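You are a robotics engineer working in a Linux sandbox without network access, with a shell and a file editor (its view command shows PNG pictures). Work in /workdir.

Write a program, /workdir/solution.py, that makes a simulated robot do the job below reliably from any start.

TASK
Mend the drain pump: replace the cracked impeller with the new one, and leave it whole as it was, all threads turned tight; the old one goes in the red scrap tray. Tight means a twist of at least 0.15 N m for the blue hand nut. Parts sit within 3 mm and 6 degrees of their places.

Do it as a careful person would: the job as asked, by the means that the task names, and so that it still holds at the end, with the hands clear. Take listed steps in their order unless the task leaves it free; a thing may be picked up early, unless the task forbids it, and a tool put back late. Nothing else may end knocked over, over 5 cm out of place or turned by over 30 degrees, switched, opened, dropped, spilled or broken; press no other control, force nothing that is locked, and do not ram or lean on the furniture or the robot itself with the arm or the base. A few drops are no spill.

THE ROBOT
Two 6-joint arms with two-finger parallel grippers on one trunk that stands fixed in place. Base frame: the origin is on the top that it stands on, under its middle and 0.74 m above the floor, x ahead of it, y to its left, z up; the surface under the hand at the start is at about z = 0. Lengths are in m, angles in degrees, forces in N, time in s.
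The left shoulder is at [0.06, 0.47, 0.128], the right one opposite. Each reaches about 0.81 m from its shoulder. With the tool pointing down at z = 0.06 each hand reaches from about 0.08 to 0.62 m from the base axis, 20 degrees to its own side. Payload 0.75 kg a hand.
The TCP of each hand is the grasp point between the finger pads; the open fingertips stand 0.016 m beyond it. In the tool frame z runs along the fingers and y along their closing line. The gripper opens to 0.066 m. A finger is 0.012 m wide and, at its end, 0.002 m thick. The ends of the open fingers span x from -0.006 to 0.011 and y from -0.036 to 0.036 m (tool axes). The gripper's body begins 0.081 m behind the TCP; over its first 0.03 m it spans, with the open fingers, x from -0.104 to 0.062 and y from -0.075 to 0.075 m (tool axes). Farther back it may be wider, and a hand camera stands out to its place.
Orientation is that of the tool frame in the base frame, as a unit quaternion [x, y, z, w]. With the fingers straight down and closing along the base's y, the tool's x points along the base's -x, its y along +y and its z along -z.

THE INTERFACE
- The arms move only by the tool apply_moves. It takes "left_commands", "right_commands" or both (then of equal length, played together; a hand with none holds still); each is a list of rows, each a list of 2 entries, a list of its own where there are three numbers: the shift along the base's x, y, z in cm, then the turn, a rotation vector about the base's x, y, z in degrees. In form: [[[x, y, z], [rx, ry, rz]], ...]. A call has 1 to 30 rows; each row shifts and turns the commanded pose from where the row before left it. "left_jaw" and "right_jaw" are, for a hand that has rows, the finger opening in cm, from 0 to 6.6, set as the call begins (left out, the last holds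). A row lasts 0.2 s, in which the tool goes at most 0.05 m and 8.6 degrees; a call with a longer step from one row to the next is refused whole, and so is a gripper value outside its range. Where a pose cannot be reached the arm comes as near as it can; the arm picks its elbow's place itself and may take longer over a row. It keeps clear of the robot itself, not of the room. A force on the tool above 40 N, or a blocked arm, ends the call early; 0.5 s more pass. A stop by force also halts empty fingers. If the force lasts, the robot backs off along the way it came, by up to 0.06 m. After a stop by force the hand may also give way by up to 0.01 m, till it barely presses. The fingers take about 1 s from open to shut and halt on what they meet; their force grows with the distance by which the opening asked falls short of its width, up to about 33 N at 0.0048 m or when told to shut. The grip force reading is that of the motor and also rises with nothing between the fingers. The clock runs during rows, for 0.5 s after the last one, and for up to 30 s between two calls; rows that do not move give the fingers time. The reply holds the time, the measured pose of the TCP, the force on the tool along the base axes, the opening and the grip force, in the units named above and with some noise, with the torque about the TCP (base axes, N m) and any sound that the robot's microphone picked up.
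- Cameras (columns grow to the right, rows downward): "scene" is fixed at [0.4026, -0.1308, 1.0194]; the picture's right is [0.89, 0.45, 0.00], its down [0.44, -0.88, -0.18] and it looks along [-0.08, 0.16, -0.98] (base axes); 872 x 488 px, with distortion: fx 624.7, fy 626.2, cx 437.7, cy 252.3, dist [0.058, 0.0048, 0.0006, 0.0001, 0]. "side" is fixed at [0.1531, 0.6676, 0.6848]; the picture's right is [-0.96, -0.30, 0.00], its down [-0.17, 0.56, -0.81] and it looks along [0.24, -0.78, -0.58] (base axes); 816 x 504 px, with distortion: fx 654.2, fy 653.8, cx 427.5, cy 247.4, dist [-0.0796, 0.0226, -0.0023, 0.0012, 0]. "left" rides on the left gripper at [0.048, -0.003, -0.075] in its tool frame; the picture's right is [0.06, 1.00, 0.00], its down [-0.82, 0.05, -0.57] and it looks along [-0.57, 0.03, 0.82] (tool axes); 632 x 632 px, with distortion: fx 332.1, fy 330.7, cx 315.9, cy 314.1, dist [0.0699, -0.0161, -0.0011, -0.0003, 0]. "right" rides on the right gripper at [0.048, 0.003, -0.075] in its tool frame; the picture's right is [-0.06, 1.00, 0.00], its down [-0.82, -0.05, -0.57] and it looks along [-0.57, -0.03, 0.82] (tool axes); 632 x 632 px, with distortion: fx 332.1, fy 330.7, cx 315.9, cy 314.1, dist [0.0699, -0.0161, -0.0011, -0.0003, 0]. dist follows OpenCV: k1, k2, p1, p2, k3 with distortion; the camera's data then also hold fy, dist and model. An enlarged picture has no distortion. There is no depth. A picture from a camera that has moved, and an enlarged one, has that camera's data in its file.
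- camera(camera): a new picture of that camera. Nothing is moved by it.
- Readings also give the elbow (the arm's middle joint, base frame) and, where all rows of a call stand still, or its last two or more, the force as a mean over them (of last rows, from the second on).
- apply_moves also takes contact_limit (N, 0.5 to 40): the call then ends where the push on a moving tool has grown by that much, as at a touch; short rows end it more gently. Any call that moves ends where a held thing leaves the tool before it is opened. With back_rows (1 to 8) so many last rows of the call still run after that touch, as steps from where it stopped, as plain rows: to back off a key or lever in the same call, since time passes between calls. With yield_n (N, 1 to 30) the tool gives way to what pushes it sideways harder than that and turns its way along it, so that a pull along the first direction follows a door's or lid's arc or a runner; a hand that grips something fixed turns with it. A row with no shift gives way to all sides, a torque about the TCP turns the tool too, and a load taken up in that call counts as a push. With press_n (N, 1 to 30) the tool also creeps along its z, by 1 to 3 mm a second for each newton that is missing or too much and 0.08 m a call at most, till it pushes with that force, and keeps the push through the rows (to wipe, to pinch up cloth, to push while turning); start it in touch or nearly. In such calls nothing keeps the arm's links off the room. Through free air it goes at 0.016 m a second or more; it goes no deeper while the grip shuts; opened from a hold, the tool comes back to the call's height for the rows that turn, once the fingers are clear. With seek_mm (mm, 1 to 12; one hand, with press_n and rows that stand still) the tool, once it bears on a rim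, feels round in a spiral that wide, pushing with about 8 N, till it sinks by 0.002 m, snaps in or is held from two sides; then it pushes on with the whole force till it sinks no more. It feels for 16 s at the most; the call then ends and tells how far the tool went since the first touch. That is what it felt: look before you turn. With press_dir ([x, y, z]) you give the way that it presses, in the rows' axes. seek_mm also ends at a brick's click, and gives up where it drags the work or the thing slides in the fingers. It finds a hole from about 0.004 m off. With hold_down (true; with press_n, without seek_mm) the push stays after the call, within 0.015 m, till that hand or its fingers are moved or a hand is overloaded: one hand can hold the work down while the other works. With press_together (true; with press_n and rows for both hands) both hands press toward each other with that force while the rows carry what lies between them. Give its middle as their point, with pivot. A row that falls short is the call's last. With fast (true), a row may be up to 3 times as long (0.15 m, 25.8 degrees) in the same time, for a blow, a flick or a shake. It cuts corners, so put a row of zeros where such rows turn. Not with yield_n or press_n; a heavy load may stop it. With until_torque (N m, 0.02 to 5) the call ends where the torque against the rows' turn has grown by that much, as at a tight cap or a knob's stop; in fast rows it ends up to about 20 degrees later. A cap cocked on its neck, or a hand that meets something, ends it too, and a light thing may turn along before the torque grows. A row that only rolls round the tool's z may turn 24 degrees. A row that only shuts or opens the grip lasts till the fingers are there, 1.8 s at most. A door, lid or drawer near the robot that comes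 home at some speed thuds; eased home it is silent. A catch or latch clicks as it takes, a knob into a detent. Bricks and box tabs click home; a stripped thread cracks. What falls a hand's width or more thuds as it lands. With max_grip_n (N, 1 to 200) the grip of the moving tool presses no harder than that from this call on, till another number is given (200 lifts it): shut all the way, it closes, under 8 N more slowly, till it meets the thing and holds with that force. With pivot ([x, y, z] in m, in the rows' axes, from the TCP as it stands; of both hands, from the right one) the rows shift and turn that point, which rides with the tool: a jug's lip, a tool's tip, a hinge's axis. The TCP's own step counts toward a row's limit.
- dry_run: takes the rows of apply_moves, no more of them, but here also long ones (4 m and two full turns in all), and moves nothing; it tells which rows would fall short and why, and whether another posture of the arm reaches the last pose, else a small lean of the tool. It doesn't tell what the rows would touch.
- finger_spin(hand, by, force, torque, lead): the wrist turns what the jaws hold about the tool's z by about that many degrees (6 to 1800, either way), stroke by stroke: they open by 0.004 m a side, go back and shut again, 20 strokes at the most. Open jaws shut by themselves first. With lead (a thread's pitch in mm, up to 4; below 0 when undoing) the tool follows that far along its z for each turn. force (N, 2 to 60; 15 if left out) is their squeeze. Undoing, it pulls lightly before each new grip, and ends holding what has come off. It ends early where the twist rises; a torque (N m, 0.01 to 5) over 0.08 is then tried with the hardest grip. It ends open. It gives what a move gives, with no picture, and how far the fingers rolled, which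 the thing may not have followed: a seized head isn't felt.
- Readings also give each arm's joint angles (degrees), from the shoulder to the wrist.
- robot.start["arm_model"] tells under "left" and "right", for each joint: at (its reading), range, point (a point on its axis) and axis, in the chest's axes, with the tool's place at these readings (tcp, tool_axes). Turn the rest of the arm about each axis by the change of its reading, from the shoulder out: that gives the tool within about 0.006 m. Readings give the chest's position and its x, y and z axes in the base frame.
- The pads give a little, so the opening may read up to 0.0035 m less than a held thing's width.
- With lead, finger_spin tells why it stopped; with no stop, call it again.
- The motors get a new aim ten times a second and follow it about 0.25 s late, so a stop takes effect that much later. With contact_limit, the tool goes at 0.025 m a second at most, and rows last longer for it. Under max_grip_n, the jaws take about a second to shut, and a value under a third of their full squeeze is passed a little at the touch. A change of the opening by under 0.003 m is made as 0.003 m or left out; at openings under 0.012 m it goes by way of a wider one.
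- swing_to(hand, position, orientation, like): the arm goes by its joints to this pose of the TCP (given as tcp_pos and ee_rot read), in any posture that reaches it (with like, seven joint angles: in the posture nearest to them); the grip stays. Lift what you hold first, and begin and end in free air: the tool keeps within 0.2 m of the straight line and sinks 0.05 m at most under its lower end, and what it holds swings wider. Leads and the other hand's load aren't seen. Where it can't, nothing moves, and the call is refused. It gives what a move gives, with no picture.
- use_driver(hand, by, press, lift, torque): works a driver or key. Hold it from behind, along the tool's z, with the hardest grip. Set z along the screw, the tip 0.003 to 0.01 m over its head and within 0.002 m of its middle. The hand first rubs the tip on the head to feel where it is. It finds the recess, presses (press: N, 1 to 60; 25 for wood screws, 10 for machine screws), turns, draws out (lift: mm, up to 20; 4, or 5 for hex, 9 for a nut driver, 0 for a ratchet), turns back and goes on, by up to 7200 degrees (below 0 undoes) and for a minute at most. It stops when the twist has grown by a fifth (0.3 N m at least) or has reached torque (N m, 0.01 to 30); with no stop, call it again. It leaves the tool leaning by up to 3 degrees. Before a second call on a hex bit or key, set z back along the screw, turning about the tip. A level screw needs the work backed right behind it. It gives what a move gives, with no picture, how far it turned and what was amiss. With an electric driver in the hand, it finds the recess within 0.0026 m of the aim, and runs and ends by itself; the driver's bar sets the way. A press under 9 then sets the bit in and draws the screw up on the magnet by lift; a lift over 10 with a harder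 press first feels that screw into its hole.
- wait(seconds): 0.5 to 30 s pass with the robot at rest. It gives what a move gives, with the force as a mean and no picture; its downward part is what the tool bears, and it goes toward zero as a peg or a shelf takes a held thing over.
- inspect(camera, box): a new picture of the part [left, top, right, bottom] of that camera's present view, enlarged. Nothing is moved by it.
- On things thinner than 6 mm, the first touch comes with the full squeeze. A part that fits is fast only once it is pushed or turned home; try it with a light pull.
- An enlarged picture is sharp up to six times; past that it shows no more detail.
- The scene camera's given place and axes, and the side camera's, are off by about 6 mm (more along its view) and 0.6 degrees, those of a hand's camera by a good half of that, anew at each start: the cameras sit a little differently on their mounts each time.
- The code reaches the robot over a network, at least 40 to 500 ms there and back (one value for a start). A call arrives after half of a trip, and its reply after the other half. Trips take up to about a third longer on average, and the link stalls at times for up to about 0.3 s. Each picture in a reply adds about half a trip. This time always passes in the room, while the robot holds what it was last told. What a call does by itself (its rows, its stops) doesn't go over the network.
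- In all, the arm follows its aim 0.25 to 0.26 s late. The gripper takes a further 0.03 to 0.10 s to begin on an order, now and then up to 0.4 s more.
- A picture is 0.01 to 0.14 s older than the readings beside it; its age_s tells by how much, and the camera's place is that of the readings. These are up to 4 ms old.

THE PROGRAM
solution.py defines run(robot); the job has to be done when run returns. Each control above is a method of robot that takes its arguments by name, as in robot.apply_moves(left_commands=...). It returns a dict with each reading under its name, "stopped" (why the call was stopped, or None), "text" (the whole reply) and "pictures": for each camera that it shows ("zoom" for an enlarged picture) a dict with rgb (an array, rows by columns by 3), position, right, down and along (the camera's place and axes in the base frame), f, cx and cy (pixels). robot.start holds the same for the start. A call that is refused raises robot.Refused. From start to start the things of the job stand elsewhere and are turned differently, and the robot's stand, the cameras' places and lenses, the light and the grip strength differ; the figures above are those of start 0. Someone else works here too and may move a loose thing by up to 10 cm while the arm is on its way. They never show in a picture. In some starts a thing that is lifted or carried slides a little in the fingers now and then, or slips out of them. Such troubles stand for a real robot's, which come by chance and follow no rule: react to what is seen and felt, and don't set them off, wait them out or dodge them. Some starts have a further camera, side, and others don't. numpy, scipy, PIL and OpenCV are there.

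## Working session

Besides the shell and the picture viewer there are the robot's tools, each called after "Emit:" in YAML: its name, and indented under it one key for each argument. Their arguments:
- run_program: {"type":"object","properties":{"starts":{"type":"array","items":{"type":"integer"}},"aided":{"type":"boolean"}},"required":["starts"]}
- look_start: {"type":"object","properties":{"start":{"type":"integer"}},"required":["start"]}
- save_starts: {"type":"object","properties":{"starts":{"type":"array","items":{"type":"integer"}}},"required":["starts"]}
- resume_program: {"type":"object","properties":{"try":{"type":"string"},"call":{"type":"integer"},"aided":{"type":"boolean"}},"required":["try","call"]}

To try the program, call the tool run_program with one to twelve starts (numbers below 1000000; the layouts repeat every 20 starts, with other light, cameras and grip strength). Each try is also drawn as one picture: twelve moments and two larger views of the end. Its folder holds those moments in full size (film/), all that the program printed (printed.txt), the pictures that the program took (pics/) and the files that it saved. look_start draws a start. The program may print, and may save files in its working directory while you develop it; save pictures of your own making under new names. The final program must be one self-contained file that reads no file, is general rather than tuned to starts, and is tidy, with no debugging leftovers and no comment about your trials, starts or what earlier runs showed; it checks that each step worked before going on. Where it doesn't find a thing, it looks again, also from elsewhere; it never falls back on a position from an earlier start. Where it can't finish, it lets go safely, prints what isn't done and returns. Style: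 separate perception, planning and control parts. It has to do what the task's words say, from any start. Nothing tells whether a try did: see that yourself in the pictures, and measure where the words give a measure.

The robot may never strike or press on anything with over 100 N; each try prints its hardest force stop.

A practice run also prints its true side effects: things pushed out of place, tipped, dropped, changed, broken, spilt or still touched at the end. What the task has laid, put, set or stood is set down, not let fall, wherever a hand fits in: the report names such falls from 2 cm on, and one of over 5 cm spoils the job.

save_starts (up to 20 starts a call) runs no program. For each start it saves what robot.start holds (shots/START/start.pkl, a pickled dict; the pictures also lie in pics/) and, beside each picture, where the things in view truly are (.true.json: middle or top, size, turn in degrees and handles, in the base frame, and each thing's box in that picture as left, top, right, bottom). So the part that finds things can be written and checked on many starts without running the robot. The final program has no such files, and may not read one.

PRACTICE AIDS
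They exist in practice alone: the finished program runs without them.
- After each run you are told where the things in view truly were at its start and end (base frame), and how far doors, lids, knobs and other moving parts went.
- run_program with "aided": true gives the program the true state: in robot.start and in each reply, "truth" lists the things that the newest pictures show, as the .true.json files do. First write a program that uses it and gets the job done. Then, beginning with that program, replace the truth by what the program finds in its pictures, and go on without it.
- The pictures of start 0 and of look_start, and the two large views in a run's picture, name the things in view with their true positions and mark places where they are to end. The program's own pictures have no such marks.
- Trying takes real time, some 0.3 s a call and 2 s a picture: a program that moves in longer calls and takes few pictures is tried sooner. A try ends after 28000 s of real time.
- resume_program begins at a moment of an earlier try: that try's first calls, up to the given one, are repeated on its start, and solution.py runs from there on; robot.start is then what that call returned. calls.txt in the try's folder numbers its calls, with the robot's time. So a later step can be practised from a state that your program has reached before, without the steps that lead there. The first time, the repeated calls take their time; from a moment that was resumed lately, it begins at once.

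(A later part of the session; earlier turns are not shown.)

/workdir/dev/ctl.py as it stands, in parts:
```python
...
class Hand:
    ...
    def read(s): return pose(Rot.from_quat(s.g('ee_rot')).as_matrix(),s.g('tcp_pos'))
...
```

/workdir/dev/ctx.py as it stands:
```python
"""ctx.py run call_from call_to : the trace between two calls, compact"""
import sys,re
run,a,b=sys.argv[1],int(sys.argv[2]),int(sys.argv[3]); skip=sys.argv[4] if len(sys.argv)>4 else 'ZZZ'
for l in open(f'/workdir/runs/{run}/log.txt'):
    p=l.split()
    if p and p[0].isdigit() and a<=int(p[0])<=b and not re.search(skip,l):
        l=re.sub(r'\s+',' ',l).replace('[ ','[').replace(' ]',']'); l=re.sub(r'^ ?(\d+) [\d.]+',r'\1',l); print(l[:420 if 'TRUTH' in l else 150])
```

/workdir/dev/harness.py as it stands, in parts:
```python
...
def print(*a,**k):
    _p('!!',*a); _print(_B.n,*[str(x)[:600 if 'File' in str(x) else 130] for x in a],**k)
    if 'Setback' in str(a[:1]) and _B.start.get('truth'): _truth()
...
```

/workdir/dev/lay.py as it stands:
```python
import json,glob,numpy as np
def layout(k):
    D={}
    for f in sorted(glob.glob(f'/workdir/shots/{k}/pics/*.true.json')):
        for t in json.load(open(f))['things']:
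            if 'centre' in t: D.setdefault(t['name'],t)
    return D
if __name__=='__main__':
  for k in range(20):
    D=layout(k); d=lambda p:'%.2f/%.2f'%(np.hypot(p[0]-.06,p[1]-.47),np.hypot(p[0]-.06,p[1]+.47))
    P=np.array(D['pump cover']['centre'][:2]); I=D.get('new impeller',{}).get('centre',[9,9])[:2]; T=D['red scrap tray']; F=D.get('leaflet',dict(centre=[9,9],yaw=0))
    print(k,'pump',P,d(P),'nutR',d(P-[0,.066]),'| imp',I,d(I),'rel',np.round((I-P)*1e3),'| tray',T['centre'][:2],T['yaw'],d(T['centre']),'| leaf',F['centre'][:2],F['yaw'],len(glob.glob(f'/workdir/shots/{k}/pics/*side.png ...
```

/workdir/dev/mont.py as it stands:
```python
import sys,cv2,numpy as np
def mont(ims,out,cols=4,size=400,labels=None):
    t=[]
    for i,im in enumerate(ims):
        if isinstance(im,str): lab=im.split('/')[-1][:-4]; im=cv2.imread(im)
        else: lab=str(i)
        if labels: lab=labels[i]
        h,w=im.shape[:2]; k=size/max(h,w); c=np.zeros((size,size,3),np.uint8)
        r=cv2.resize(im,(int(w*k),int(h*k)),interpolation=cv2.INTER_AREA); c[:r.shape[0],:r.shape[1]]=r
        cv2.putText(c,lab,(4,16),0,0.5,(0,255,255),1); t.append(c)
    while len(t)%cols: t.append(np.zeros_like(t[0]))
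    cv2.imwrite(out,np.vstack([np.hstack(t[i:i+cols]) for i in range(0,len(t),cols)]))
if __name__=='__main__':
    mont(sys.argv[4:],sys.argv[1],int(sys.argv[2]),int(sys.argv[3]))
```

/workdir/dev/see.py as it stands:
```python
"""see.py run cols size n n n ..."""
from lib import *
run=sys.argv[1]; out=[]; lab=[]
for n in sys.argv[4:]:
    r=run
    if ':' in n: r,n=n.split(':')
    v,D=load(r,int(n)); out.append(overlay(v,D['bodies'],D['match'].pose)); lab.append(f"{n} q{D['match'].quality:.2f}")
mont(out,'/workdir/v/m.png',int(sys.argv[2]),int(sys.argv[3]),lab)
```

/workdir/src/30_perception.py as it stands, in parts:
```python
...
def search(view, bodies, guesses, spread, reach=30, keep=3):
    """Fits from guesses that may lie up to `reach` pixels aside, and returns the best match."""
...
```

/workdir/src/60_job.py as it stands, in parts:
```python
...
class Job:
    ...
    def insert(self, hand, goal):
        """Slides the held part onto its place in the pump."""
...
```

```bash
cd /workdir; python3 dev/ctx.py 027_start58 196 219 | head -50; python3 dev/lay.py | head -30
```

```text
197 roll 324 [328. 31.7 132.9] lean[0.2 -0.4] yaw100 F [-4. 6. -2.9] T [-0.18, -0.06, 0.0] w 25.6 
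198 step miss [0.3 -0.5 0.2] z 138.1 F [-4.8 6.7 -3.7] 
199 step miss [1.1 -0.4 -0.6] z 142.2 F [4.9 -6.3 0.1] 
200 step miss [0.5 0.5 -0.1] z 147.4 F [0.3 0.8 -3.1] 
201 step miss [-0.1 0.5 -1.4] z 150.8 F [-3.5 7.2 -2.8] 
202 search#16 NUT 1 q=0.86 n=107 d [1.2 -0. -3.1] [-0. 0.9 0.] at [-0. -0. 22.7] 
202 > set_down left w=25.6 
204 STOP stopped in row 4 (left hand): the held thing left the tool; the commanded pose is now the measured one 
204 !! Setback: the left hand was held up (stopped in row 4 (left hand): the held thing left the tool; the commanded pose is now the measured one). 
205 TRUTH [] 
205 > free_hands 
208 > take_off hand nut 
208 > take_stock 
210 travel left [290.1 470. 300.] lean[0. 0.] yaw0 miss [-0.7 1.2 1.1] bias [0. -0.7 0.7 -0.9 -0.2 0.] 
211 > search_for hand nut 
212 > finds_at hand nut 
212 > align left w=42.4 
212 > look_from_near left w=42.4 
214 travel left [307.8 98. 195.] lean[0. 0.] yaw0 miss [0.1 -1.9 -1.3] bias [0.2 -1.6 0.6 -0.1 -0.3 -0.] 
215 search#17 PUMP 4 q=0.90 n=985 d [0.4 -0.1 0.1] [0. -0.1 0.1] at [328.2 97.9 0.1] 
215 corr [0.1 0.5 -0.1] [0.2 0.6 -0.] 3.1 at [307.7 96.3 193.6] lean[0.1 -0.1] yaw-0 
215 > look_from_near left w=42.4 
217 travel left [16. 164. 110.] lean[0. 0.] yaw0 miss [-1.3 0.8 -2.9] bias [-0.1 0.1 -0.3 0.3 -0.1 -0.3] 
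218 search#18 NUT 1 q=0.84 n=121 d [0.3 -0.9 -5.1] [-2.5 1.6 -3.6] at [28.3 163.1 -10.1] 
218 search#19 NUT 1 q=0.84 n=121 d [-0.5 -0.7 -12.1] [-1.3 0.5 -3.3] at [27.5 163.3 -7.1] 
218 search#20 NUT 1 q=0.56 n=133 d [1.6 -0.1 -6.2] [-0. 1.9 1.2] at [16.5 163.9 2.7] 
218 search#21 NUT 1 q=0.48 n=147 d [31.4 0.2 -18.6] [4.2 -0.1 178.5] at [46.3 164.2 0.3] 
218 search#22 NUT 1 q=0.89 n=142 d [0.5 0.1 5.7] [-1.2 -0.1 -0.] at [28.5 164.1 26.9] 
218 search#23 NUT 1 q=0.89 n=141 d [0.2 0.1 -3.8] [-1.3 -0.4 0.5] at [28.2 164.1 27.4] 
218 === step 3 
218 > take_off cover 
218 > take_stock 
0 pump [0.33 0.05] 0.50/0.59 nutR 0.56/0.53 | imp [0.47, -0.011] 0.63/0.62 rel [140. -61.] | tray [0.441, -0.142] -90.0 0.72/0.50 | leaf [9, 9] 0 1
1 pump [0.33 0.05] 0.50/0.59 nutR 0.56/0.53 | imp [0.227, -0.075] 0.57/0.43 rel [-103. -125.] | tray [0.417, -0.151] 41.0 0.72/0.48 | leaf [9, 9] 0 1
2 pump [0.28 0.05] 0.47/0.56 nutR 0.53/0.50 | imp [0.097, -0.111] 0.58/0.36 rel [-183. -161.] | tray [0.28, -0.29] -90.0 0.79/0.28 | leaf [0.66, 0.094] -88.0 1
3 pump [0.28 0.1 ] 0.43/0.61 nutR 0.49/0.55 | imp [0.179, 0.103] 0.39/0.59 rel [-101.    3.] | tray [0.232, -0.122] 74.0 0.62/0.39 | leaf [0.611, 0.158] -102.0 1
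4 pump [0.33 0.05] 0.50/0.59 nutR 0.56/0.53 | imp [0.406, -0.033] 0.61/0.56 rel [ 76. -83.] | tray [0.261, -0.156] 116.0 0.66/0.37 | leaf [0.604, 0.085] -87.0 1
5 pump [0.28 0.1 ] 0.43/0.61 nutR 0.49/0.55 | imp [0.169, -0.043] 0.52/0.44 rel [-111. -143.] | tray [0.28, -0.24] -90.0 0.74/0.32 | leaf [0.571, 0.014] -95.0 1
6 pump [0.33 0.  ] 0.54/0.54 nutR 0.60/0.49 | imp [0.237, -0.052] 0.55/0.45 rel [-93. -52.] | tray [0.439, -0.184] -97.0 0.76/0.47 | leaf [0.677, 0.112] -88.0 1
7 pump [0.28 0.1 ] 0.43/0.61 nutR 0.49/0.55 | imp [0.409, 0.072] 0.53/0.64 rel [129. -28.] | tray [0.28, -0.24] -90.0 0.74/0.32 | leaf [0.596, 0.177] -95.0 1
8 pump [0.23 0.1 ] 0.41/0.59 nutR 0.47/0.53 | imp [0.1, 0.106] 0.37/0.58 rel [-130.    6.] | tray [0.23, -0.24] -90.0 0.73/0.29 | leaf [0.48, 0.2] -104.0 1
9 pump [0.28 0.1 ] 0.43/0.61 nutR 0.49/0.55 | imp [0.292, -0.039] 0.56/0.49 rel [  12. -139.] | tray [0.28, -0.24] -90.0 0.74/0.32 | leaf [0.607, 0.159] -101.0 1
10 pump [0.28 0.1 ] 0.43/0.61 nutR 0.49/0.55 | imp [0.391, 0.104] 0.49/0.66 rel [111.   4.] | tray [0.28, -0.24] -90.0 0.74/0.32 | leaf [0.605, -0.023] -97.0 1
11 pump [0.28 0.1 ] 0.43/0.61 nutR 0.49/0.55 | imp [0.155, 0.133] 0.35/0.61 rel [-125.   33.] | tray [0.28, -0.24] -90.0 0.74/0.32 | leaf [0.62, -0.031] -79.0 1
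12 pump [0.28 0.1 ] 0.43/0.61 nutR 0.49/0.55 | imp [0.127, 0.081] 0.39/0.56 rel [-153.  -19.] | tray [0.28, -0.24] -90.0 0.74/0.32 | leaf [0.526, 0.021] -108.0 1
13 pump [0.28 0.1 ] 0.43/0.61 nutR 0.49/0.55 | imp [0.322, -0.026] 0.56/0.52 rel [  42. -126.] | tray [0.28, -0.24] -90.0 0.74/0.32 | leaf [0.565, -0.02] -85.0 1
14 pump [0.18 0.1 ] 0.39/0.58 nutR 0.45/0.52 | imp [0.152, -0.047] 0.53/0.43 rel [ -28. -147.] | tray [0.18, -0.24] -90.0 0.72/0.26 | leaf [0.512, 0.081] -78.0 1
15 pump [0.33 0.05] 0.50/0.59 nutR 0.56/0.53 | imp [0.322, -0.166] 0.69/0.40 rel [  -8. -216.] | tray [0.33, -0.29] -90.0 0.81/0.32 | leaf [0.617, 0.112] -110.0 1
16 pump [0.28 0.05] 0.47/0.56 nutR 0.53/0.50 | imp [0.301, -0.085] 0.61/0.45 rel [  21. -135.] | tray [0.331, -0.247] 138.0 0.77/0.35 | leaf [0.57, 0.105] -86.0 1
17 pump [0.23 0.1 ] 0.41/0.59 nutR 0.47/0.53 | imp [0.305, -0.084] 0.61/0.46 rel [  75. -184.] | tray [0.23, -0.24] -90.0 0.73/0.29 | leaf [0.549, 0.016] -72.0 1
18 pump [0.33 0.1 ] 0.46/0.63 nutR 0.51/0.57 | imp [0.431, 0.03] 0.58/0.62 rel [101. -70.] | tray [0.33, -0.111] -6.0 0.64/0.45 | leaf [0.674, 0.188] -76.0 1
19 pump [0.28 0.1 ] 0.43/0.61 nutR 0.49/0.55 | imp [0.303, 0.23] 0.34/0.74 rel [ 23. 130.] | tray [0.28, -0.24] -90.0 0.74/0.32 | leaf [0.513, 0.214] -78.0 1
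```

View /workdir/runs/027_start58/film.png

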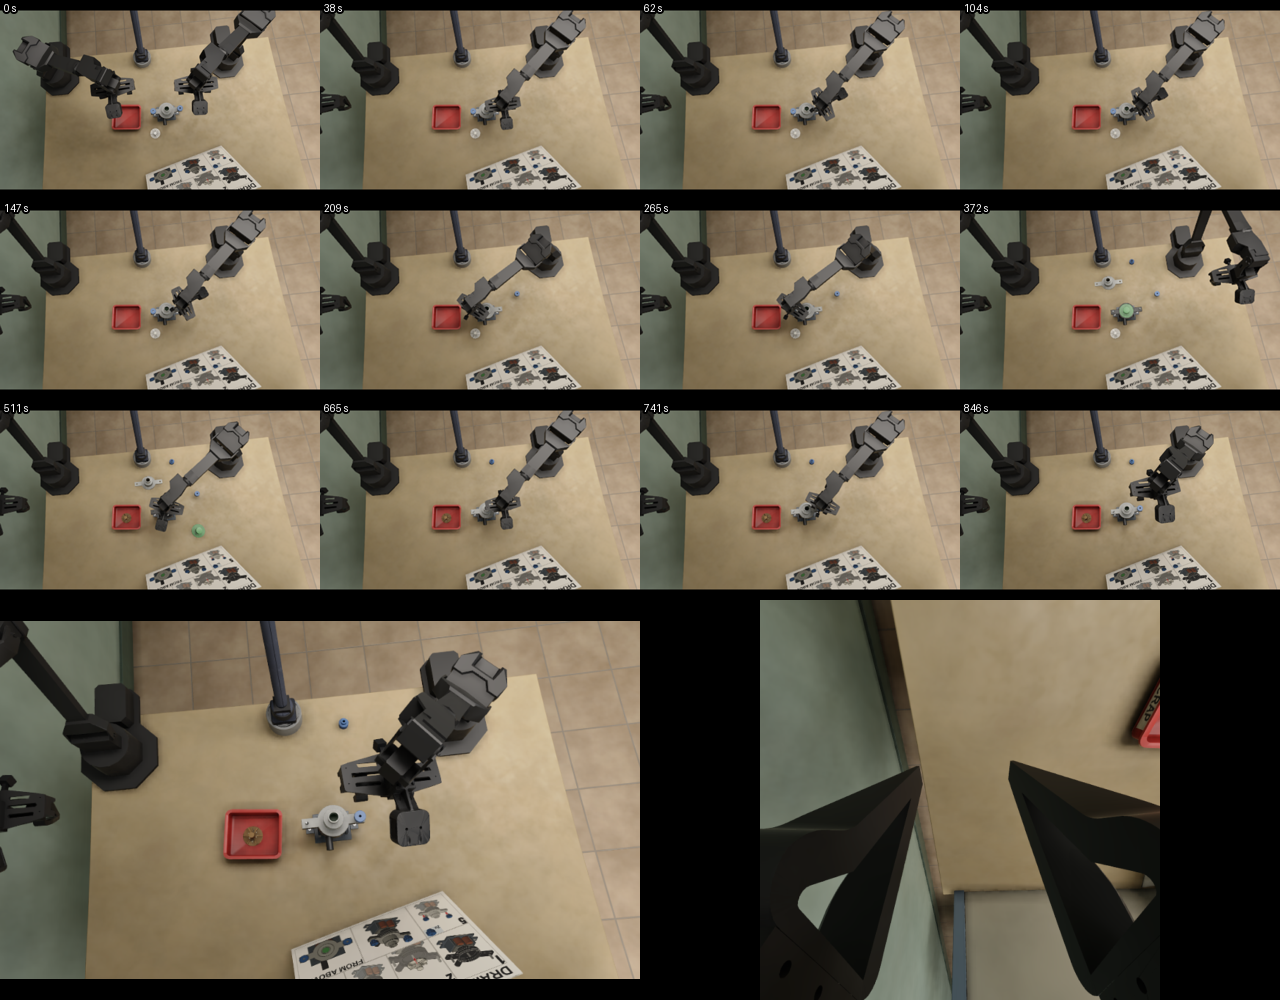

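```bash
cd /workdir; sed -n 95,214p src/20_shapes.py; python3 dev/see.py 027_start58 3 400 18 20 22
```

```text
        return np.where(rates < 0, shares, 0).max(1) < np.where(rates > 0, shares, 1).min(1).clip(None, 1)


def box(xs, ys, zs, shows="top bottom", angle=0.0):
    corners = [(xs[0], ys[0]), (xs[1], ys[0]), (xs[1], ys[1]), (xs[0], ys[1])]
    levels = [{"bottom": zs[0], "top": zs[1]}[name] for name in shows.split()]
    edges = [line((*corners[k - 1], z), (*corners[k], z)) for k in range(4) for z in levels]
    pose = turn(z=angle)
    return Hull(transform(pose, np.array(list(product(xs, ys, zs)), float)),
                moved_edges(pose, np.vstack([NO_EDGES] + edges)))


class Shape:
    """A rigid body made of solids, with further edges (`marks`) on its surface."""

    def __init__(self, *solids, marks=NO_EDGES):
        self.solids = solids
        edges = np.vstack([NO_EDGES] + [solid.edges for solid in solids])
        for solid in solids:
            edges = edges[~solid.covers(edges[:, :3])]
        self.edges = np.vstack([edges, marks])
        self.corners = np.vstack([marks[:, :3]] + [solid.corners for solid in solids])

    def outline(self, eye):
        return np.vstack([self.edges] + [solid.silhouette(eye) for solid in self.solids])

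    def distance(self, points):
        return min(solid.distance(points).min() for solid in self.solids)

    def hides(self, eye, points, growth):
        hidden = np.zeros(len(points), bool)
        for solid in self.solids:
            hidden |= solid.hides(eye, points, growth)
        return hidden


# The pump's frame lies on the table under the shaft, with the studs along y and the outlet along x.
# A part's frame lies in the middle of its underside.
STUD_Y = 66.0
SIDES = (1, -1)
PUMP = Shape(
    Cylinder(40, 88, 94, bore=36.5, shows="top bore side"),
    Cylinder(40, 72, 88, bore=31, shows="bottom bore side"),
    Cylinder(39, 72, 78, shows=""),
    Cylinder(3, 78, 97.1, shows="side"),
    Cylinder(1.85, 97.1, 98.3, shows="top"),
    box((-40, 40), (-50, 50), (0, 5.5)),
    box((-11.6, 11.6), (-72.2, 72.2), (0, 5)),
    box((-21, 24), (-41, 41), (5, 52), shows=""),
    box((39, 72), (-23, -6), (72, 90), shows=""),
    *[solid for side in SIDES for solid in (
        box((-12, 12), (38.5 * side, 79 * side), (86.1, 92.7)),
        Cylinder(3, 92.7, 117.1, y=STUD_Y * side, shows="side"),
        Cylinder(1.95, 117.1, 118.3, y=STUD_Y * side, shows="top"),
        Cylinder(4.5, 5, 8.8, y=62 * side, shows="top"),
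        Cylinder(11.5, 5, 46, x=-28, y=16 * side, shows="top"))])
COVER = Shape(
    Cylinder(40, 0, 6),
    box((-12, 12), (-79, 79), (0, 6)),
    Cylinder(24.3, 6, 36.3, shows="top side"),
    Cylinder(13.35, 36.3, 54.3, bore=10.85, shows="top bore side"),
    marks=np.vstack([ring(4.05, 6, y=STUD_Y * side) for side in SIDES]))
SIEVE = Shape(
    Cylinder(35.4, 0, 4.3, shows="outline"),
    Cylinder(16, 4.3, 26, shows=""),
    Cylinder(16.5, 26, 29.7, shows="top"))
IMPELLER = Shape(
    Cylinder(26.6, 0, 2.7, shows="outline"),
    Cylinder(7.5, 2.7, 26.5, shows="top side"),
    *[box((7, 25.8), (-1.33, 1.33), (2.7, 8.3), shows="top", angle=angle) for angle in range(30, 360, 60)])
NUT = Shape(
    Cylinder(7.5, 0, 10.6, shows="bottom side"),
    Cylinder(13.93, 10.6, 25.7, shows="top bottom side"),
    marks=ring(3.24, 26.2))
IMPELLER_SEAT, SIEVE_SEAT, COVER_SEAT = shift(z=78), shift(z=88), shift(z=94)
NUT_SEATS = [shift(y=STUD_Y * side, z=100) for side in SIDES]
CLOSED_PUMP = [(PUMP, np.eye(4)), (COVER, COVER_SEAT), *[(NUT, seat) for seat in NUT_SEATS]]
TRAY = Shape(*[wall for side in SIDES for wall in (
    box((65 * side, 70 * side), (-60, 60), (0, 35)), box((-70, 70), (55 * side, 60 * side), (0, 35)))])
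TRAY_FLOOR = 3.0
TRUNK = (Shape(Cylinder(60, 0, 60, shows=""), Cylinder(35, 60, 600, shows="")), shift(x=-30))
FULL_OPENING = 66.0


def easel(width):
    """The leaflet's stand, with its front edge along y."""
    profile = [(-8, 0), (200, 0), (200, 275), (85, 275)]
    return Shape(Hull([(x, side * width / 2, z) for x, z in profile for side in SIDES]))


def fingers(opening):
    """Both fingers in the tool's frame, as what hides a part of the hand camera's view."""
    blade = [(8.7, 0, 15.6), (8.7, 2, 15.6), (-1.1, 0, 15.6), (-1.1, 2, 15.6),
             (20, 5.5, -40), (20, 26, -40), (-28, 7.5, -58), (-28, 30, -58), (20, 7.5, -58)]
    root = [(x, y, z) for x, z in ((20, -40), (27, -46), (30, -54), (27, -64), (-20, -64), (-20, -50))
            for y in (7, 40)]
    return Shape(*[Hull([(x, side * (opening / 2 + y), z) for x, y, z in corners])
                   for side in SIDES for corners in (blade, root)])


def finger_edges(opening):
    """Those edges of the fingers that stand out against the table."""
    edges = [((8.7, -0.06, 15.6), (-1.1, -0.06, 15.6)), ((-1.1, -0.06, 15.6), (-16.3, 4.17, -25.7)),
             ((8.7, 1.92, 15.6), (15.9, 17.85, -20.7))]
    return Shape(marks=np.vstack([
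        line(*[(x, side * (opening / 2 + y), z) for x, y, z in ends], spacing=1)[1:-1]
        for side in SIDES for ends in edges]))


def gripper_points(opening):
    """Points on the underside of the gripper, in the tool's frame, for keeping it clear of things."""
    finger_rings = [(-8, 11, 11, -4), (-17, 17, 19, -22), (-28, 30, 40, -46)]
    on_fingers = [(x, side * (opening / 2 + y), z) for back, front, width, z in finger_rings
                  for side, x, y in product(SIDES, np.linspace(back, front, 5), np.linspace(0, width, 4))]
    on_camera = product((35, 50, 65), (-15, 0, 15), (-60,))
    on_body = product(np.linspace(-104, 62, 13), np.linspace(-75, 75, 12), (-81,))
    return np.array([*on_fingers, *on_camera, *on_body], float)


OPEN_GRIPPER = np.vstack([gripper_points(FULL_OPENING), fingers(FULL_OPENING).corners])
```

View /workdir/v/m.png

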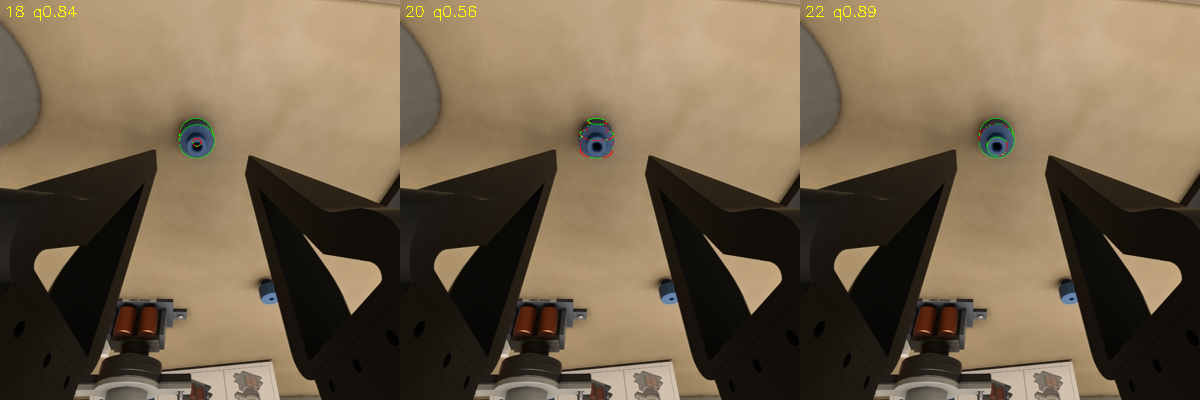

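```bash
cd /workdir; for f in runs/02[3-7]_start*/log.txt; do python3 - "$f" <<'E'
import sys,re
L=open(sys.argv[1]).read().splitlines(); step=''; 
for i,l in enumerate(L):
    if '===' in l: step=l.split('step')[1]
    if 'STOP' in l and 'left the tool' in l or ("Setback" in l and "isn't in the hand" in l):
        ctx=[re.sub(r'\s+',' ',x).split(' ',3)[3] for x in L[:i] if ' > ' in x][-2:]
        tr=[x for x in L[i:i+4] if 'TRUTH' in x]
        odd=re.findall(r"\('([^']*)', (\[[^]]*\]), [-\d.]+, (\d+)\)",tr[0]) if tr else []
        print(sys.argv[1][5:-8],'step',step,l.split()[0],re.findall(r'row \d+',l),ctx,[o for o in odd if int(o[2])>3])
E
done
```

```text
027_start42 step  2 169 ['row 3'] ['> unscrew right w=42.9 hand nut', '> set_down right w=26.0'] []
027_start42 step  2 241 ['row 1'] ['> look_from_near right w=43.4', '> unscrew right w=43.4 hand nut'] [('hand nut', '[266, -107, 13]', '90')]
027_start47 step  1 41 ['row 4'] ['> unscrew left w=42.9 hand nut', '> set_down left w=26.1'] []
027_start52 step  8 429 ['row 1'] ['> reach_for cover', '> insert left w=28.0'] []
027_start58 step  2 204 ['row 4'] ['> unscrew left w=42.6 hand nut', '> set_down left w=25.6'] []
```

```bash
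cd /workdir; python3 dev/ctx.py 027_start42 160 250 'corr|step miss|roll|settle' | cut -c1-330 | head -70
```

```text
168 search#16 NUT 1 q=0.82 n=95 d [1.7 -0. 11.4] [-0.1 1.1 0.] at [2.1 -0. 31.] 
168 > set_down right w=26.0 
169 STOP stopped in row 3 (right hand): the held thing left the tool; the commanded pose is now the measured one 
169 !! Setback: the right hand was held up (stopped in row 3 (right hand): the held thing left the tool; the commanded pose is now the measured one). 
170 TRUTH [('impeller', [97, -111, 14], 160.0, 0), ('ff sieve', [280, 50, 103], -90.0, 0), ('mp cover', [280, 50, 121], -90.0, 0), ('hand nut', [103, 138, 13], -106.0, 0), ('hand nut', [280, -16, 117], 120.0, 0), ('rap tray', [280, -290, 18], -90.0, 0)] 
170 > free_hands 
173 > take_off hand nut 
173 > take_stock 
176 travel right [290.3 -470. 300.] lean[0. 0.] yaw0 miss [3.4 1.5 -2.5] bias [-0.5 -1.8 2.6 0.5 -3.1 -0.4] 
177 > search_for hand nut 
178 > finds_on_pump hand nut 
178 > look_from_near left w=42.9 
180 travel left [258.6 52.7 221.8] lean[0. 0.] yaw0 miss [0.4 -2.4 1.] bias [0.1 -1.3 -1. 0.2 0.8 0.6] 
181 search#17 PUMP 4 q=0.80 n=1035 d [-0. 2.3 0.9] [0.3 0.3 -1.] at [278.5 55. 0.9] 
181 search#18 NUT 1 q=0.96 n=118 d [0.5 -0.4 2.2] [0.1 -0.9 0.1] at [279.3 -13.8 102.2] 
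181 search#19 NUT 1 q=0.97 n=119 d [-2.6 2.3 6.8] [0.7 -0.7 -2.6] at [279.4 -13.7 101.8] 
181 search#20 NUT 1 q=0.96 n=118 d [-2.8 2.4 -2.7] [0.5 -0.7 0.] at [279.2 -13.6 102.3] 
181 search#21 NUT 1 q=0.64 n=129 d [3.6 -7.9 17.1] [-1.4 -0.1 60.7] at [272.5 -23.9 126.] 
181 search#22 NUT 1 q=0.66 n=129 d [1.1 -6.4 11.] [-0.4 0.7 61.3] at [270. -22.4 130.] 
181 search#23 NUT 1 q=0.75 n=138 d [-3.1 2.1 17.2] [0.4 -0.6 1.9] at [278.9 -13.9 138.4] 
181 search#24 NUT 1 q=0.74 n=139 d [-2.8 1.8 6.6] [0.5 -0.6 -4.3] at [279.2 -14.2 137.8] 
181 > fetch hand nut 
181 > reach_for hand nut 
181 plan ('right', '[279.4 -13.7 125.3] lean[0. 0.] yaw0', '->', '[220. -140. 23.5] lean[0. 0.] yaw0') 
183 travel left [290.3 470. 300.] lean[0. 0.] yaw0 miss [2.3 2.4 -4.7] bias [0. 0.2 -1.3 -0.7 0.8 0.2] 
183 > align right w=43.4 
183 > look_from_near right w=43.4 
185 travel right [242.1 9.2 195.] lean[0. 0.] yaw0 miss [-1.1 1.9 3.4] bias [0.2 -2.7 2.6 -0.9 -3.2 0.2] 
186 search#25 PUMP 5 q=0.88 n=869 d [-1.3 0.5 0.5] [-0.2 0.1 0.8] at [277.3 53.1 0.5] 
188 travel right [279.4 -13.7 150.3] lean[0. 0.] yaw0 miss [1.4 0.6 7.4] bias [0.2 -2.8 2.6 -0.9 -3.2 0.4] 
190 search#26 PUMP 5 q=0.78 n=606 d [1.4 -0. -0.4] [-0.2 -0.1 -0.4] at [280. 52.7 -0.4] 
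197 search#27 PUMP 5 q=0.80 n=523 d [0.2 -1. 0.5] [0. -0. -0.4] at [278.8 51.7 0.5] 
197 > unscrew right w=43.4 hand nut 
241 STOP stopped in row 1 (right hand): the held thing left the tool; the commanded pose is now the measured one 
241 SOUND ['heard: thud'] 
241 !! Setback: the right hand was held up (stopped in row 1 (right hand): the held thing left the tool; the commanded pose is now the measured one). 
242 TRUTH [('impeller', [97, -111, 14], 160.0, 0), ('ff sieve', [280, 50, 103], -90.0, 0), ('mp cover', [280, 50, 121], -90.0, 0), ('hand nut', [103, 138, 13], -106.0, 0), ('hand nut', [266, -107, 13], 102.0, 90), ('rap tray', [280, -290, 18], -90.0, 0)] 
242 > free_hands 
245 > take_off hand nut 
245 > take_stock 
248 travel right [290.3 -470. 300.] lean[0. 0.] yaw0 miss [0.2 0.6 3.9] bias [-0.8 -1.8 2.6 0.5 -3.2 -0.6] 
249 > search_for hand nut 
250 > finds_at hand nut 
250 > align right w=43.4 
250 > look_from_near right w=43.4 
```

```bash
cd /workdir; python3 dev/ctx.py 027_start42 128 168 'corr|search' | cut -c1-130 | tail -32; echo; python3 dev/ctx.py 027_start47 30 42 'corr' | cut -c1-330
```

```text
128 settle miss [-0.1 0.1 -0.9] [0.1 0. 0.] 
128 > unscrew right w=42.9 hand nut 
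130 roll -94 [278.5 -12.5 123.2] lean[0. -0.8] yaw-94 F [-4.3 -8. -1.7] T [0.15, -0.07, -0.01] w 42.9 
133 settle miss [0.2 0.4 1.2] [-0.2 -0.1 0.] 
136 roll 324 [279. -12.8 125.9] lean[-0.1 0.2] yaw-131 F [-0.2 -0.2 -3.2] T [0.19, 0.01, -0.03] w 25.7 
137 step miss [-0.6 -0.9 -3.4] z 127.5 F [2.4 3.5 -18.1] 
140 roll -323 [277.5 -15.5 125.7] lean[-0.4 -0.5] yaw-94 F [-2. -4.8 -2.4] T [0.15, -0.04, -0.04] w 42.6 
142 settle miss [-0.2 0.2 0.2] [0.1 -0. -0.2] 
145 roll 324 [279.2 -13.2 124.6] lean[0.1 0.4] yaw-131 F [-0.7 -3.7 -3.8] T [0.13, 0.08, -0.04] w 25.7 
146 step miss [-0.4 -0.2 -3.8] z 125.8 F [-1.8 -3. -21.4] 
149 roll -323 [277.5 -14.8 121.9] lean[-0.1 -0.1] yaw-94 F [-2.1 -3.6 -3.2] T [0.1, -0.05, -0.03] w 42.6 
152 settle miss [-0.3 0.2 0.8] [-0.2 -0.1 0.1] 
155 roll 323 [279. -13.1 127.7] lean[-0.1 0.1] yaw-131 F [-0.4 -3.8 -3.8] T [0.26, 0.07, -0.07] w 25.7 
156 step miss [-0.2 -0.7 -3.3] z 129.4 F [-2.6 -5.4 -24.1] 
159 roll -323 [278.2 -13.7 127.5] lean[-0.2 -0.9] yaw-94 F [-2.6 -4.5 -2.2] T [0.18, -0.05, 0.04] w 42.6 
160 settle miss [0.1 0.9 -1.] [-0.3 0.1 0.1] 
163 roll 323 [279.5 -12.9 126.6] lean[-0.1 0.1] yaw-131 F [-1.1 -2.3 -6.8] T [0.13, -0.19, -0.06] w 25.7 
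164 step miss [-0.9 -0.7 -1.6] z 130.0 F [-3.2 -5.6 -24.3] 
165 step miss [-0.6 -0.3 -4.8] z 130.5 F [-2. -2.9 -23.7] 
166 step miss [-1. -0.7 -7.7] z 132.9 F [-1.1 -3.4 -25.] 
167 step miss [-1.2 -0.8 -11.4] z 134.5 F [-2. -3.8 -29.8] 
168 > set_down right w=26.0 

31 roll -220 [269.4 156.1 119.5] lean[-0.6 1.2] yaw140 F [-2.3 3. 0.] T [0.09, 0.04, 0.01] w 42.9 
32 settle miss [-0.8 0.2 0.6] [0.5 0.1 -0.] 
35 roll 323 [270.1 155.9 125.1] lean[-0.2 0.9] yaw103 F [-0.6 1.8 0.2] T [-0.16, 0.08, -0.04] w 26.7 
36 step miss [-0.1 0.9 -2.] z 128.1 F [-0.3 2.1 -21.] 
37 step miss [-2.1 1.8 -5.6] z 127.9 F [-7.1 7. -6.1] 
38 step miss [-2.2 1.6 -10.4] z 128.6 F [-0.9 0.3 -22.4] 
39 step miss [-2.4 1.8 -13.4] z 131.0 F [0.6 -0.2 -28.8] 
40 search#10 NUT 1 q=0.84 n=98 d [1.5 -0.2 11.9] [1. 2.4 4.3] at [3.9 -0.2 30.] 
40 > set_down left w=26.1 
41 STOP stopped in row 4 (left hand): the held thing left the tool; the commanded pose is now the measured one 
41 !! Setback: the left hand was held up (stopped in row 4 (left hand): the held thing left the tool; the commanded pose is now the measured one). 
42 TRUTH [('impeller', [409, 72, 14], -115.0, 0), ('ff sieve', [280, 100, 103], -90.0, 0), ('mp cover', [280, 100, 121], -90.0, 0), ('hand nut', [280, 166, 114], -113.0, 0), ('hand nut', [280, 34, 113], -90.0, 0), ('rap tray', [280, -240, 18], -90.0, 0)] 
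42 > free_hands 
```

```bash
cd /workdir; grep -h "!!" runs/027_start{40,42,54}/log.txt | sed -E 's/ +/ /g' | cut -c1-100; n=$(grep "!!" runs/027_start54/log.txt | head -1 | awk '{print $1}'); python3 dev/ctx.py 027_start54 $((n-22)) $((n+1)) | cut -c1-330
```

```text
 595 701.8 !! Setback: the hand nut isn't where it was.
 755 940.6 !! DONE
 169 238.8 !! Setback: the right hand was held up (stopped in row 3 (right hand): the held thing lef
 241 341.1 !! Setback: the right hand was held up (stopped in row 1 (right hand): the held thing lef
 379 495.9 !! Setback: the cracked impeller isn't where it was.
 555 659.6 !! Setback: the sieve doesn't sit on its place.
 607 700.1 !! Setback: the sieve doesn't sit on its place.
 975 1180.2 !! DONE
 424 500.6 !! Setback: the pump doesn't show clearly.
 458 542.8 !! Setback: the pump doesn't show clearly.
 530 618.3 !! Setback: the cover doesn't sit on its place.
 834 1042.8 !! DONE
402 search#62 PUMP 2 q=0.93 n=646 d [0.1 0.1 -0.] [0. 0. 0.] at [184.4 105.4 -0.] 
402 corr [0.9 0.9 -2.] [-1.1 -0.9 -0.] -7.4 at [181.3 106.1 132.6] lean[0.9 -0.6] yaw0 
402 search#63 SIEVE 1 q=0.85 n=126 d [0.2 0.5 -1.] [0.6 0.1 0.] at [183.7 104.9 87.8] 
402 === step 8 
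402 > put_on cover 
402 > fetch cover 
402 > reach_for cover 
402 plan ('right', '[361.7 -197.2 56.7] lean[16.5 16.5] yaw45', '->', '[182. 103. 148.3] lean[16.4 16.6] yaw45') 
404 travel left [290. 470. 300.] lean[0. 0.] yaw0 miss [1.7 0.6 -2.3] bias [-0.2 -0.5 -0.2 -0.4 0.3 -0.1] 
406 travel right [361.7 -197.2 101.7] lean[16.5 16.5] yaw45 miss [-0.8 1.7 2.] bias [0.3 -1. -0.2 -0.8 0.1 0.8] 
408 search#64 COVER 1 q=0.73 n=342 d [-2.1 -0.3 -1.6] [-0.3 -1.4 0.5] at [361.9 -195.1 0.8] 
408 search#65 COVER 1 q=0.73 n=342 d [-2.1 -0.3 6.5] [-0.3 -1.4 0.5] at [361.9 -195.2 0.8] 
412 settle miss [1.1 0.9 0.2] [0.2 0. -0.1] 
414 search#66 COVER 1 q=0.80 n=292 d [0.3 -0.3 0.2] [-0.4 -1.7 -0.] at [362.2 -195.5 1.1] 
417 settle miss [0.3 0.5 0.4] [-0.1 -0.2 0.3] 
420 step miss [-3.9 -1. -1.1] z 99.8 F [-1.2 0.3 -4.7] 
421 search#67 COVER 1 q=0.81 n=294 d [1.6 -1. -0.6] [1.4 -1.1 0.] at [20.6 -1. 51.] 
421 > insert right w=26.5 
423 travel right [183.8 104.5 188.3] lean[14.4 17.] yaw47 miss [0.7 1.9 0.2] bias [0.1 -1.1 -1.4 -0.3 0.8 0.3] 
423 > hover right w=26.5 
424 search#68 COVER 1 q=0.81 n=294 d [-0.1 -0.9 0.1] [1. -0.1 -0.4] at [20.5 -0.9 51.1] 
424 search#69 PUMP 3 q=0.00 n=0 d [0. 0. 0.] [0. 0. 0.] at [184.3 105.3 0.] 
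424 search#70 PUMP 3 q=0.12 n=21 d [6.2 32.6 31.] [5.9 -0. 8.3] at [199.4 127.4 26.6] 
424 !! Setback: the pump doesn't show clearly. 
425 TRUTH [('impeller', [180, 101, 92], -151.0, 0), ('ff sieve', [179, 100, 103], -90.0, 0), ('mp cover', [182, 103, 161], -91.0, 1), ('hand nut', [276, 238, 13], -99.0, 0), ('hand nut', [275, -84, 13], 108.0, 0), ('impeller', [186, -239, 18], -178.0, 0), ('rap tray', [180, -240, 18], -90.0, 0)] 
425 > free_hands 
425 > set_down right w=26.5 
```

```bash
cd /workdir; python3 dev/ctx.py 027_start54 450 531 'step miss|corr|travel' | cut -c1-330 | grep -v "^.*> \(fetch\|reach\)" | tail -52;  python3 dev/ctx.py 027_start42 545 556 | cut -c1-330
```

```text
451 settle miss [-0.1 0.4 1.] [0.2 -0.3 0.3] 
455 search#77 COVER 1 q=0.80 n=292 d [0.2 -1.1 -0.5] [1.8 -0.8 0.7] at [20.5 -1.1 51.1] 
455 > insert right w=26.5 
457 > hover right w=26.5 
458 search#78 COVER 1 q=0.82 n=292 d [-0. -1. 0.1] [1.2 -0. -0.4] at [20.5 -1. 51.2] 
458 search#79 PUMP 3 q=0.00 n=0 d [0. 0. 0.] [0. 0. 0.] at [184.3 105.3 0.] 
458 search#80 PUMP 3 q=0.10 n=158 d [35.4 1.3 39.8] [1.8 -0.1 16.] at [228.8 96. 35.4] 
458 !! Setback: the pump doesn't show clearly. 
459 TRUTH [('impeller', [180, 101, 92], -151.0, 0), ('ff sieve', [179, 100, 103], -90.0, 0), ('mp cover', [181, 101, 157], -90.0, 0), ('hand nut', [276, 238, 13], -99.0, 0), ('hand nut', [275, -84, 13], 108.0, 0), ('impeller', [186, -239, 18], -178.0, 0), ('rap tray', [180, -240, 18], -90.0, 0)] 
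459 > free_hands 
459 > set_down right w=26.5 
462 search#81 COVER 1 q=0.78 n=292 d [0.2 -1. -0.1] [1.1 0.2 -0.5] at [20.6 -1. 51.1] 
469 > let_go 
473 search#82 COVER 1 q=0.66 n=344 d [0.2 -1.4 1.] [-1.2 -1. -1.9] at [422.7 -320.8 5.] 
473 search#83 COVER 1 q=0.67 n=344 d [0. -1.5 9.3] [-1.4 -0.9 -1.9] at [422.6 -320.9 5.3] 
473 > put_on cover 
473 plan ('right', '[420.3 -323.2 59.6] lean[16.5 16.5] yaw45', '->', '[182. 102.9 148.3] lean[16. 17.] yaw47') 
473 > align right w=43.5 
473 > look_from_near right w=43.5 
476 search#84 PUMP 3 q=0.90 n=696 d [0.3 -0.2 0.1] [0. 0. -0.] at [184.6 105.1 0.1] 
480 search#85 COVER 1 q=0.70 n=345 d [-0.6 0.7 -0.1] [-1.3 -1.1 0.3] at [422. -320.2 5.2] 
480 search#86 COVER 1 q=0.71 n=345 d [-0.6 0.7 7.8] [-1.3 -1.1 0.2] at [422. -320.2 5.1] 
484 settle miss [0.9 0.2 1.3] [0.2 -0.2 0.1] 
486 search#87 COVER 1 q=0.81 n=311 d [0.7 1. -2.8] [-1.3 -2.1 0.8] at [422.7 -319.2 2.3] 
487 settle miss [-0.1 0.7 1.] [-0.2 -0.3 -0.2] 
491 search#88 COVER 1 q=0.77 n=307 d [-1.5 -1.9 0.3] [2.5 -0.8 -0.7] at [18.2 -1.9 52.3] 
491 > insert right w=26.5 
493 > hover right w=26.5 
494 search#89 COVER 1 q=0.78 n=306 d [0.1 -1.9 0.1] [2.3 0.1 -0.8] at [18.3 -1.9 52.4] 
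494 search#90 PUMP 3 q=0.00 n=0 d [0. 0. 0.] [0. 0. 0.] at [184.3 105.3 0.] 
494 search#91 PUMP 3 q=0.73 n=21 d [-7.9 18.7 -0.9] [5.8 2. 8.1] at [185.6 113.2 -5.3] 
500 settle miss [0.8 -0.4 0.7] [0. -0.1 -0.] 
501 search#92 COVER 1 q=0.77 n=298 d [2.3 -1.1 -1.] [1.3 3.5 -0.4] at [20.5 -1.1 51.4] 
501 search#93 PUMP 3 q=1.00 n=20 d [-0.2 -7.2 8.2] [-1.9 -0.3 0.6] at [184.1 98.1 8.2] 
506 settle miss [0.3 0.2 0.2] [0.1 -0. -0.1] 
507 search#94 COVER 1 q=0.80 n=298 d [-0.1 -1.2 0.] [1.2 -0.1 -0.8] at [20.5 -1.2 51.4] 
507 search#95 PUMP 3 q=0.95 n=27 d [-0.5 0.8 -1.6] [-0.4 0.1 -0.1] at [183.8 106.1 -1.6] 
513 settle miss [-0.6 0. 0.1] [0.1 0.1 -0.1] 
514 search#96 COVER 1 q=0.79 n=299 d [-0.1 -1.1 0.1] [1.2 -0.1 -0.6] at [20.4 -1.1 51.5] 
514 search#97 PUMP 3 q=0.95 n=22 d [0.4 -0.5 0.7] [-0.2 -0.2 0.1] at [184.7 104.8 0.7] 
514 settle miss [-0.4 -0.1 -0.6] [0.4 0.2 -0.1] 
514 > feel_in right w=26.5 
526 search#98 COVER 1 q=0.79 n=292 d [1.5 -0.5 -0.8] [0.8 2.2 0.3] at [21.8 -0.5 50.7] 
526 search#99 PUMP 3 q=0.99 n=25 d [-1.9 -0.5 0.3] [-0.3 1.4 -0.] at [182.4 104.8 0.3] 
526 > let_go 
529 > check_seated right w=43.2 cover 
530 search#100 PUMP 3 q=0.00 n=0 d [0. 0. 0.] [0. 0. 0.] at [184.3 105.3 0.] 
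530 search#101 PUMP 3 q=0.61 n=31 d [-11. 13. -1.6] [5.3 4. 8.8] at [181.8 108.1 -5.9] 
530 search#102 COVER 1 q=0.77 n=323 d [0.6 2.1 6.3] [-2.1 -1.4 -0.6] at [183.7 108. 99.5] 
530 !! Setback: the cover doesn't sit on its place. 
531 TRUTH [('impeller', [180, 101, 92], -151.0, 0), ('ff sieve', [179, 100, 103], -90.0, 0), ('mp cover', [179, 101, 121], -90.0, 0), ('hand nut', [276, 238, 13], -99.0, 0), ('hand nut', [275, -84, 13], 108.0, 0), ('impeller', [186, -239, 18], -178.0, 0), ('rap tray', [180, -240, 18], -90.0, 0)] 
531 > free_hands 
545 search#98 SIEVE 1 q=0.87 n=132 d [0. -0.4 -0.1] [0.9 -0. -7.] at [1.9 -0.4 26.7] 
545 search#99 PUMP 2 q=0.92 n=581 d [-0.1 -0.1 -0.1] [-0. 0. -0.] at [278.5 52.6 -0.1] 
545 corr [0.2 0.7 -2.4] [1.5 -2.7 0.] 1.3 at [279.2 52.1 125.] lean[2.7 1.2] yaw-0 held [-1.9 -0.4 -26.7] r[-1.2 2.7 0.3] 
545 > feel_in left w=33.0 
546 step miss [0. 0.4 -0.4] z 121.2 F [0.9 -0.8 1.7] 
547 step miss [0.5 0. -1.1] z 117.2 F [1. -1.4 1.4] 
548 step miss [-0.5 0.3 0.8] z 115.7 F [4.3 -7.6 1.4] 
549 step miss [-0.6 -0.3 4.] z 115.5 F [-0.9 1.4 8.1] 
550 step miss [-0.3 -0.6 7.2] z 115.3 F [-0.1 -0.9 17.4] 
551 search#100 SIEVE 1 q=0.79 n=94 d [-0.6 -0.1 0.2] [0.8 -1.3 -0.4] at [1.3 -0.1 26.9] 
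551 search#101 PUMP 2 q=0.89 n=590 d [-0. -0. 0.1] [0. -0.1 0.1] at [278.5 52.6 0.1] 
551 corr [0.3 0.8 -2.5] [1.5 -2.7 0.] 1.3 at [279.1 52. 115.2] lean[2.9 0.9] yaw-0 held [-1.3 -0.1 -26.9] r[-0.8 1.4 0.3] 
551 > let_go 
554 > check_seated left w=48.9 sieve 
555 search#102 PUMP 2 q=0.90 n=685 d [0.1 0.3 0.3] [-0. 0.1 -0.1] at [278.7 53. 0.3] 
555 corr [0.1 0.4 -2.8] [1.5 -2.7 0.] 1.2 at [278. 53.7 132.4] lean[2.7 1.2] yaw-0 
555 search#103 SIEVE 1 q=0.87 n=127 d [-1.4 0.5 2.2] [1.1 1.5 0.1] at [277.9 53.4 90.6] 
555 !! Setback: the sieve doesn't sit on its place. 
556 TRUTH [('impeller', [280, 49, 92], 89.0, 0), ('ff sieve', [280, 50, 103], -89.0, 0), ('mp cover', [422, 198, 27], -91.0, 0), ('hand nut', [103, 138, 13], -106.0, 0), ('hand nut', [266, -107, 13], 102.0, 90), ('impeller', [276, -293, 18], -117.0, 0), ('rap tray', [280, -290, 18], -90.0, 0)] 
556 > free_hands 
```

```bash
cd /workdir; python3 dev/see.py 027_start54 3 400 68 69; cp v/m.png v/m1.png
```

```text
(no output)
```

View /workdir/v/m1.png

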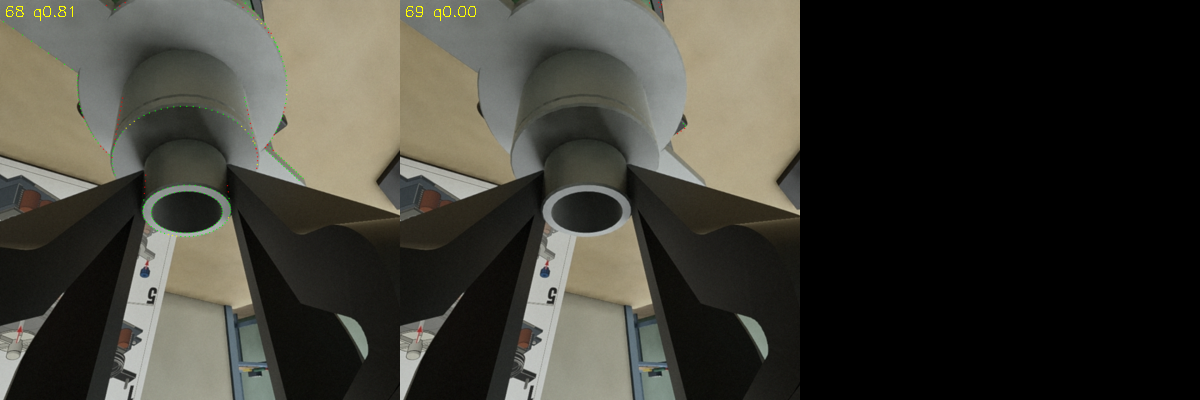

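```bash
cd /workdir; cat > dev/t50.py <<'E'
import re,glob,sys,numpy as np
from collections import defaultdict
D=defaultdict(list); N=defaultdict(list)
for f in sorted(glob.glob(f'/workdir/runs/{sys.argv[1]}_start*/log.txt')):
    L=open(f).read().splitlines(); part=None; inchk=None
    for i,l in enumerate(L):
        m=re.search(r'> check_seated \w+ w=[\d.]+ (.*)',l)
        if m: inchk=m.group(1)
        m=re.search(r'search#\d+ (\w+) \d q=([\d.]+) n=(\d+) d \[(.*?)\] \[(.*?)\] at \[(.*?)\]',l)
        if m and inchk and m.group(1)!='PUMP':
            D[inchk].append(round(float(m.group(6).split()[2]),1)); inchk=None
        if m and m.group(1)=='PUMP': N[last if 'last' in dir() else ''].append(int(m.group(3)))
        if m: last=m.group(1) if m.group(1)!='PUMP' else ''
for k,v in D.items(): print(k,sorted(v))
for k,v in N.items(): print(k,len(v),np.percentile(v,[0,2,5,10,25,50,100]))
E
python3 dev/t50.py 027; grep -A0 "plan (" runs/027_start54/log.txt | sed -E 's/ +/ /g' | cut -c1-150 | head -8
cat > dev/t51.py <<'E'
import sys; sys.path.insert(0,'/workdir/dev')
from lib import *
v,d=None,None
import see
E
sed -n 40,80p dev/lib.py
```

```text
new impeller [78.2, 78.4, 78.4, 78.6, 78.8, 79.1, 79.1, 79.2, 79.3, 79.4, 79.4, 79.5]
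sieve [87.7, 87.8, 87.8, 87.9, 87.9, 88.3, 88.3, 88.4, 88.5, 88.8, 89.0, 89.4, 90.6, 93.4]
cover [93.8, 93.8, 93.8, 93.8, 93.9, 93.9, 94.0, 94.0, 94.0, 94.0, 94.2, 94.2, 99.5]
hand nut [99.5, 99.7, 99.8, 99.8, 99.9, 99.9, 99.9, 99.9, 99.9, 99.9, 100.0, 100.0, 100.0, 100.1, 100.1, 100.2, 100.3, 100.3, 100.5, 100.8, 100.9, 103.3, 105.4, 105.5, 105.5, 105.5, 105.5, 105.7, 105.7, 105.8, 105.8, 105.8, 106.0, 106.0, 106.0, 106.0, 106.0, 106.0, 106.1, 106.1, 106.2, 106.3, 106.3, 106.7]
 301 [   0.  303.  398.  426.  504.  550. 1219.]
IMPELLER 65 [ 279.    310.56  317.8   433.8   517.    588.   1024.  ]
NUT 158 [ 371.    379.84  389.7   407.    440.5   522.5  1252.  ]
COVER 67 [  0.    0.   20.6 130.2 282.  324.  942. ]
SIEVE 85 [ 339.    401.12  459.8   477.4   515.    547.   1055.  ]
 24 35.5 plan ('left', '[184.8 171.3 123.5] lean[0. 0.] yaw-0', '->', '[280. 240. 23.5] lean[0. 0.] yaw0')
--
 118 158.9 plan ('right', '[183.7 39.3 123.5] lean[0. 0.] yaw-0', '->', '[280. -80. 23.5] lean[0. 0.] yaw0')
--
 221 299.4 plan ('right', '[182. 103. 148.3] lean[16.5 16.5] yaw45', '->', '[ 357.7 -202.3 54.3] lean[16.5 16.5] yaw45')
--
 255 336.5 plan ('left', '[184.3 105.3 114. ] lean[0. 0.] yaw-0', '->', '[300. 140. 26.] lean[0. 0.] yaw0')
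--
    t=[cv2.resize(i,(w,int(w*ims[0].shape[0]/ims[0].shape[1])),interpolation=cv2.INTER_AREA) for i in ims]
    for k,i in enumerate(t): cv2.putText(i,str(k),(4,16),0,0.5,(0,255,255),1)
    while len(t)%cols: t.append(0*t[0])
    cv2.imwrite(out,np.vstack([np.hstack(t[i:i+cols]) for i in range(0,len(t),cols)]))
class _U(pickle.Unpickler):
    def persistent_load(s,k): return globals().get(k)
def load(run,n):
    D=_U(open(f'/workdir/runs/{run}/s{n:03d}.pkl','rb')).load(); c=D['camera']
    v=View(dict(rgb=D['rgb'],f=D['focal'][0],fy=D['focal'][1],cx=D['centre'][0]+.5,cy=D['centre'][1]+.5,right=c[:3,0],down=c[:3,1],along=c[:3,2],position=c[:3,3]/1e3))
    v.tool=D['tool']; v.screens=D['screens']; return v,D
def name(D): return [k for k,v in globals().items() if v is D['bodies'][0][0]][0]
```

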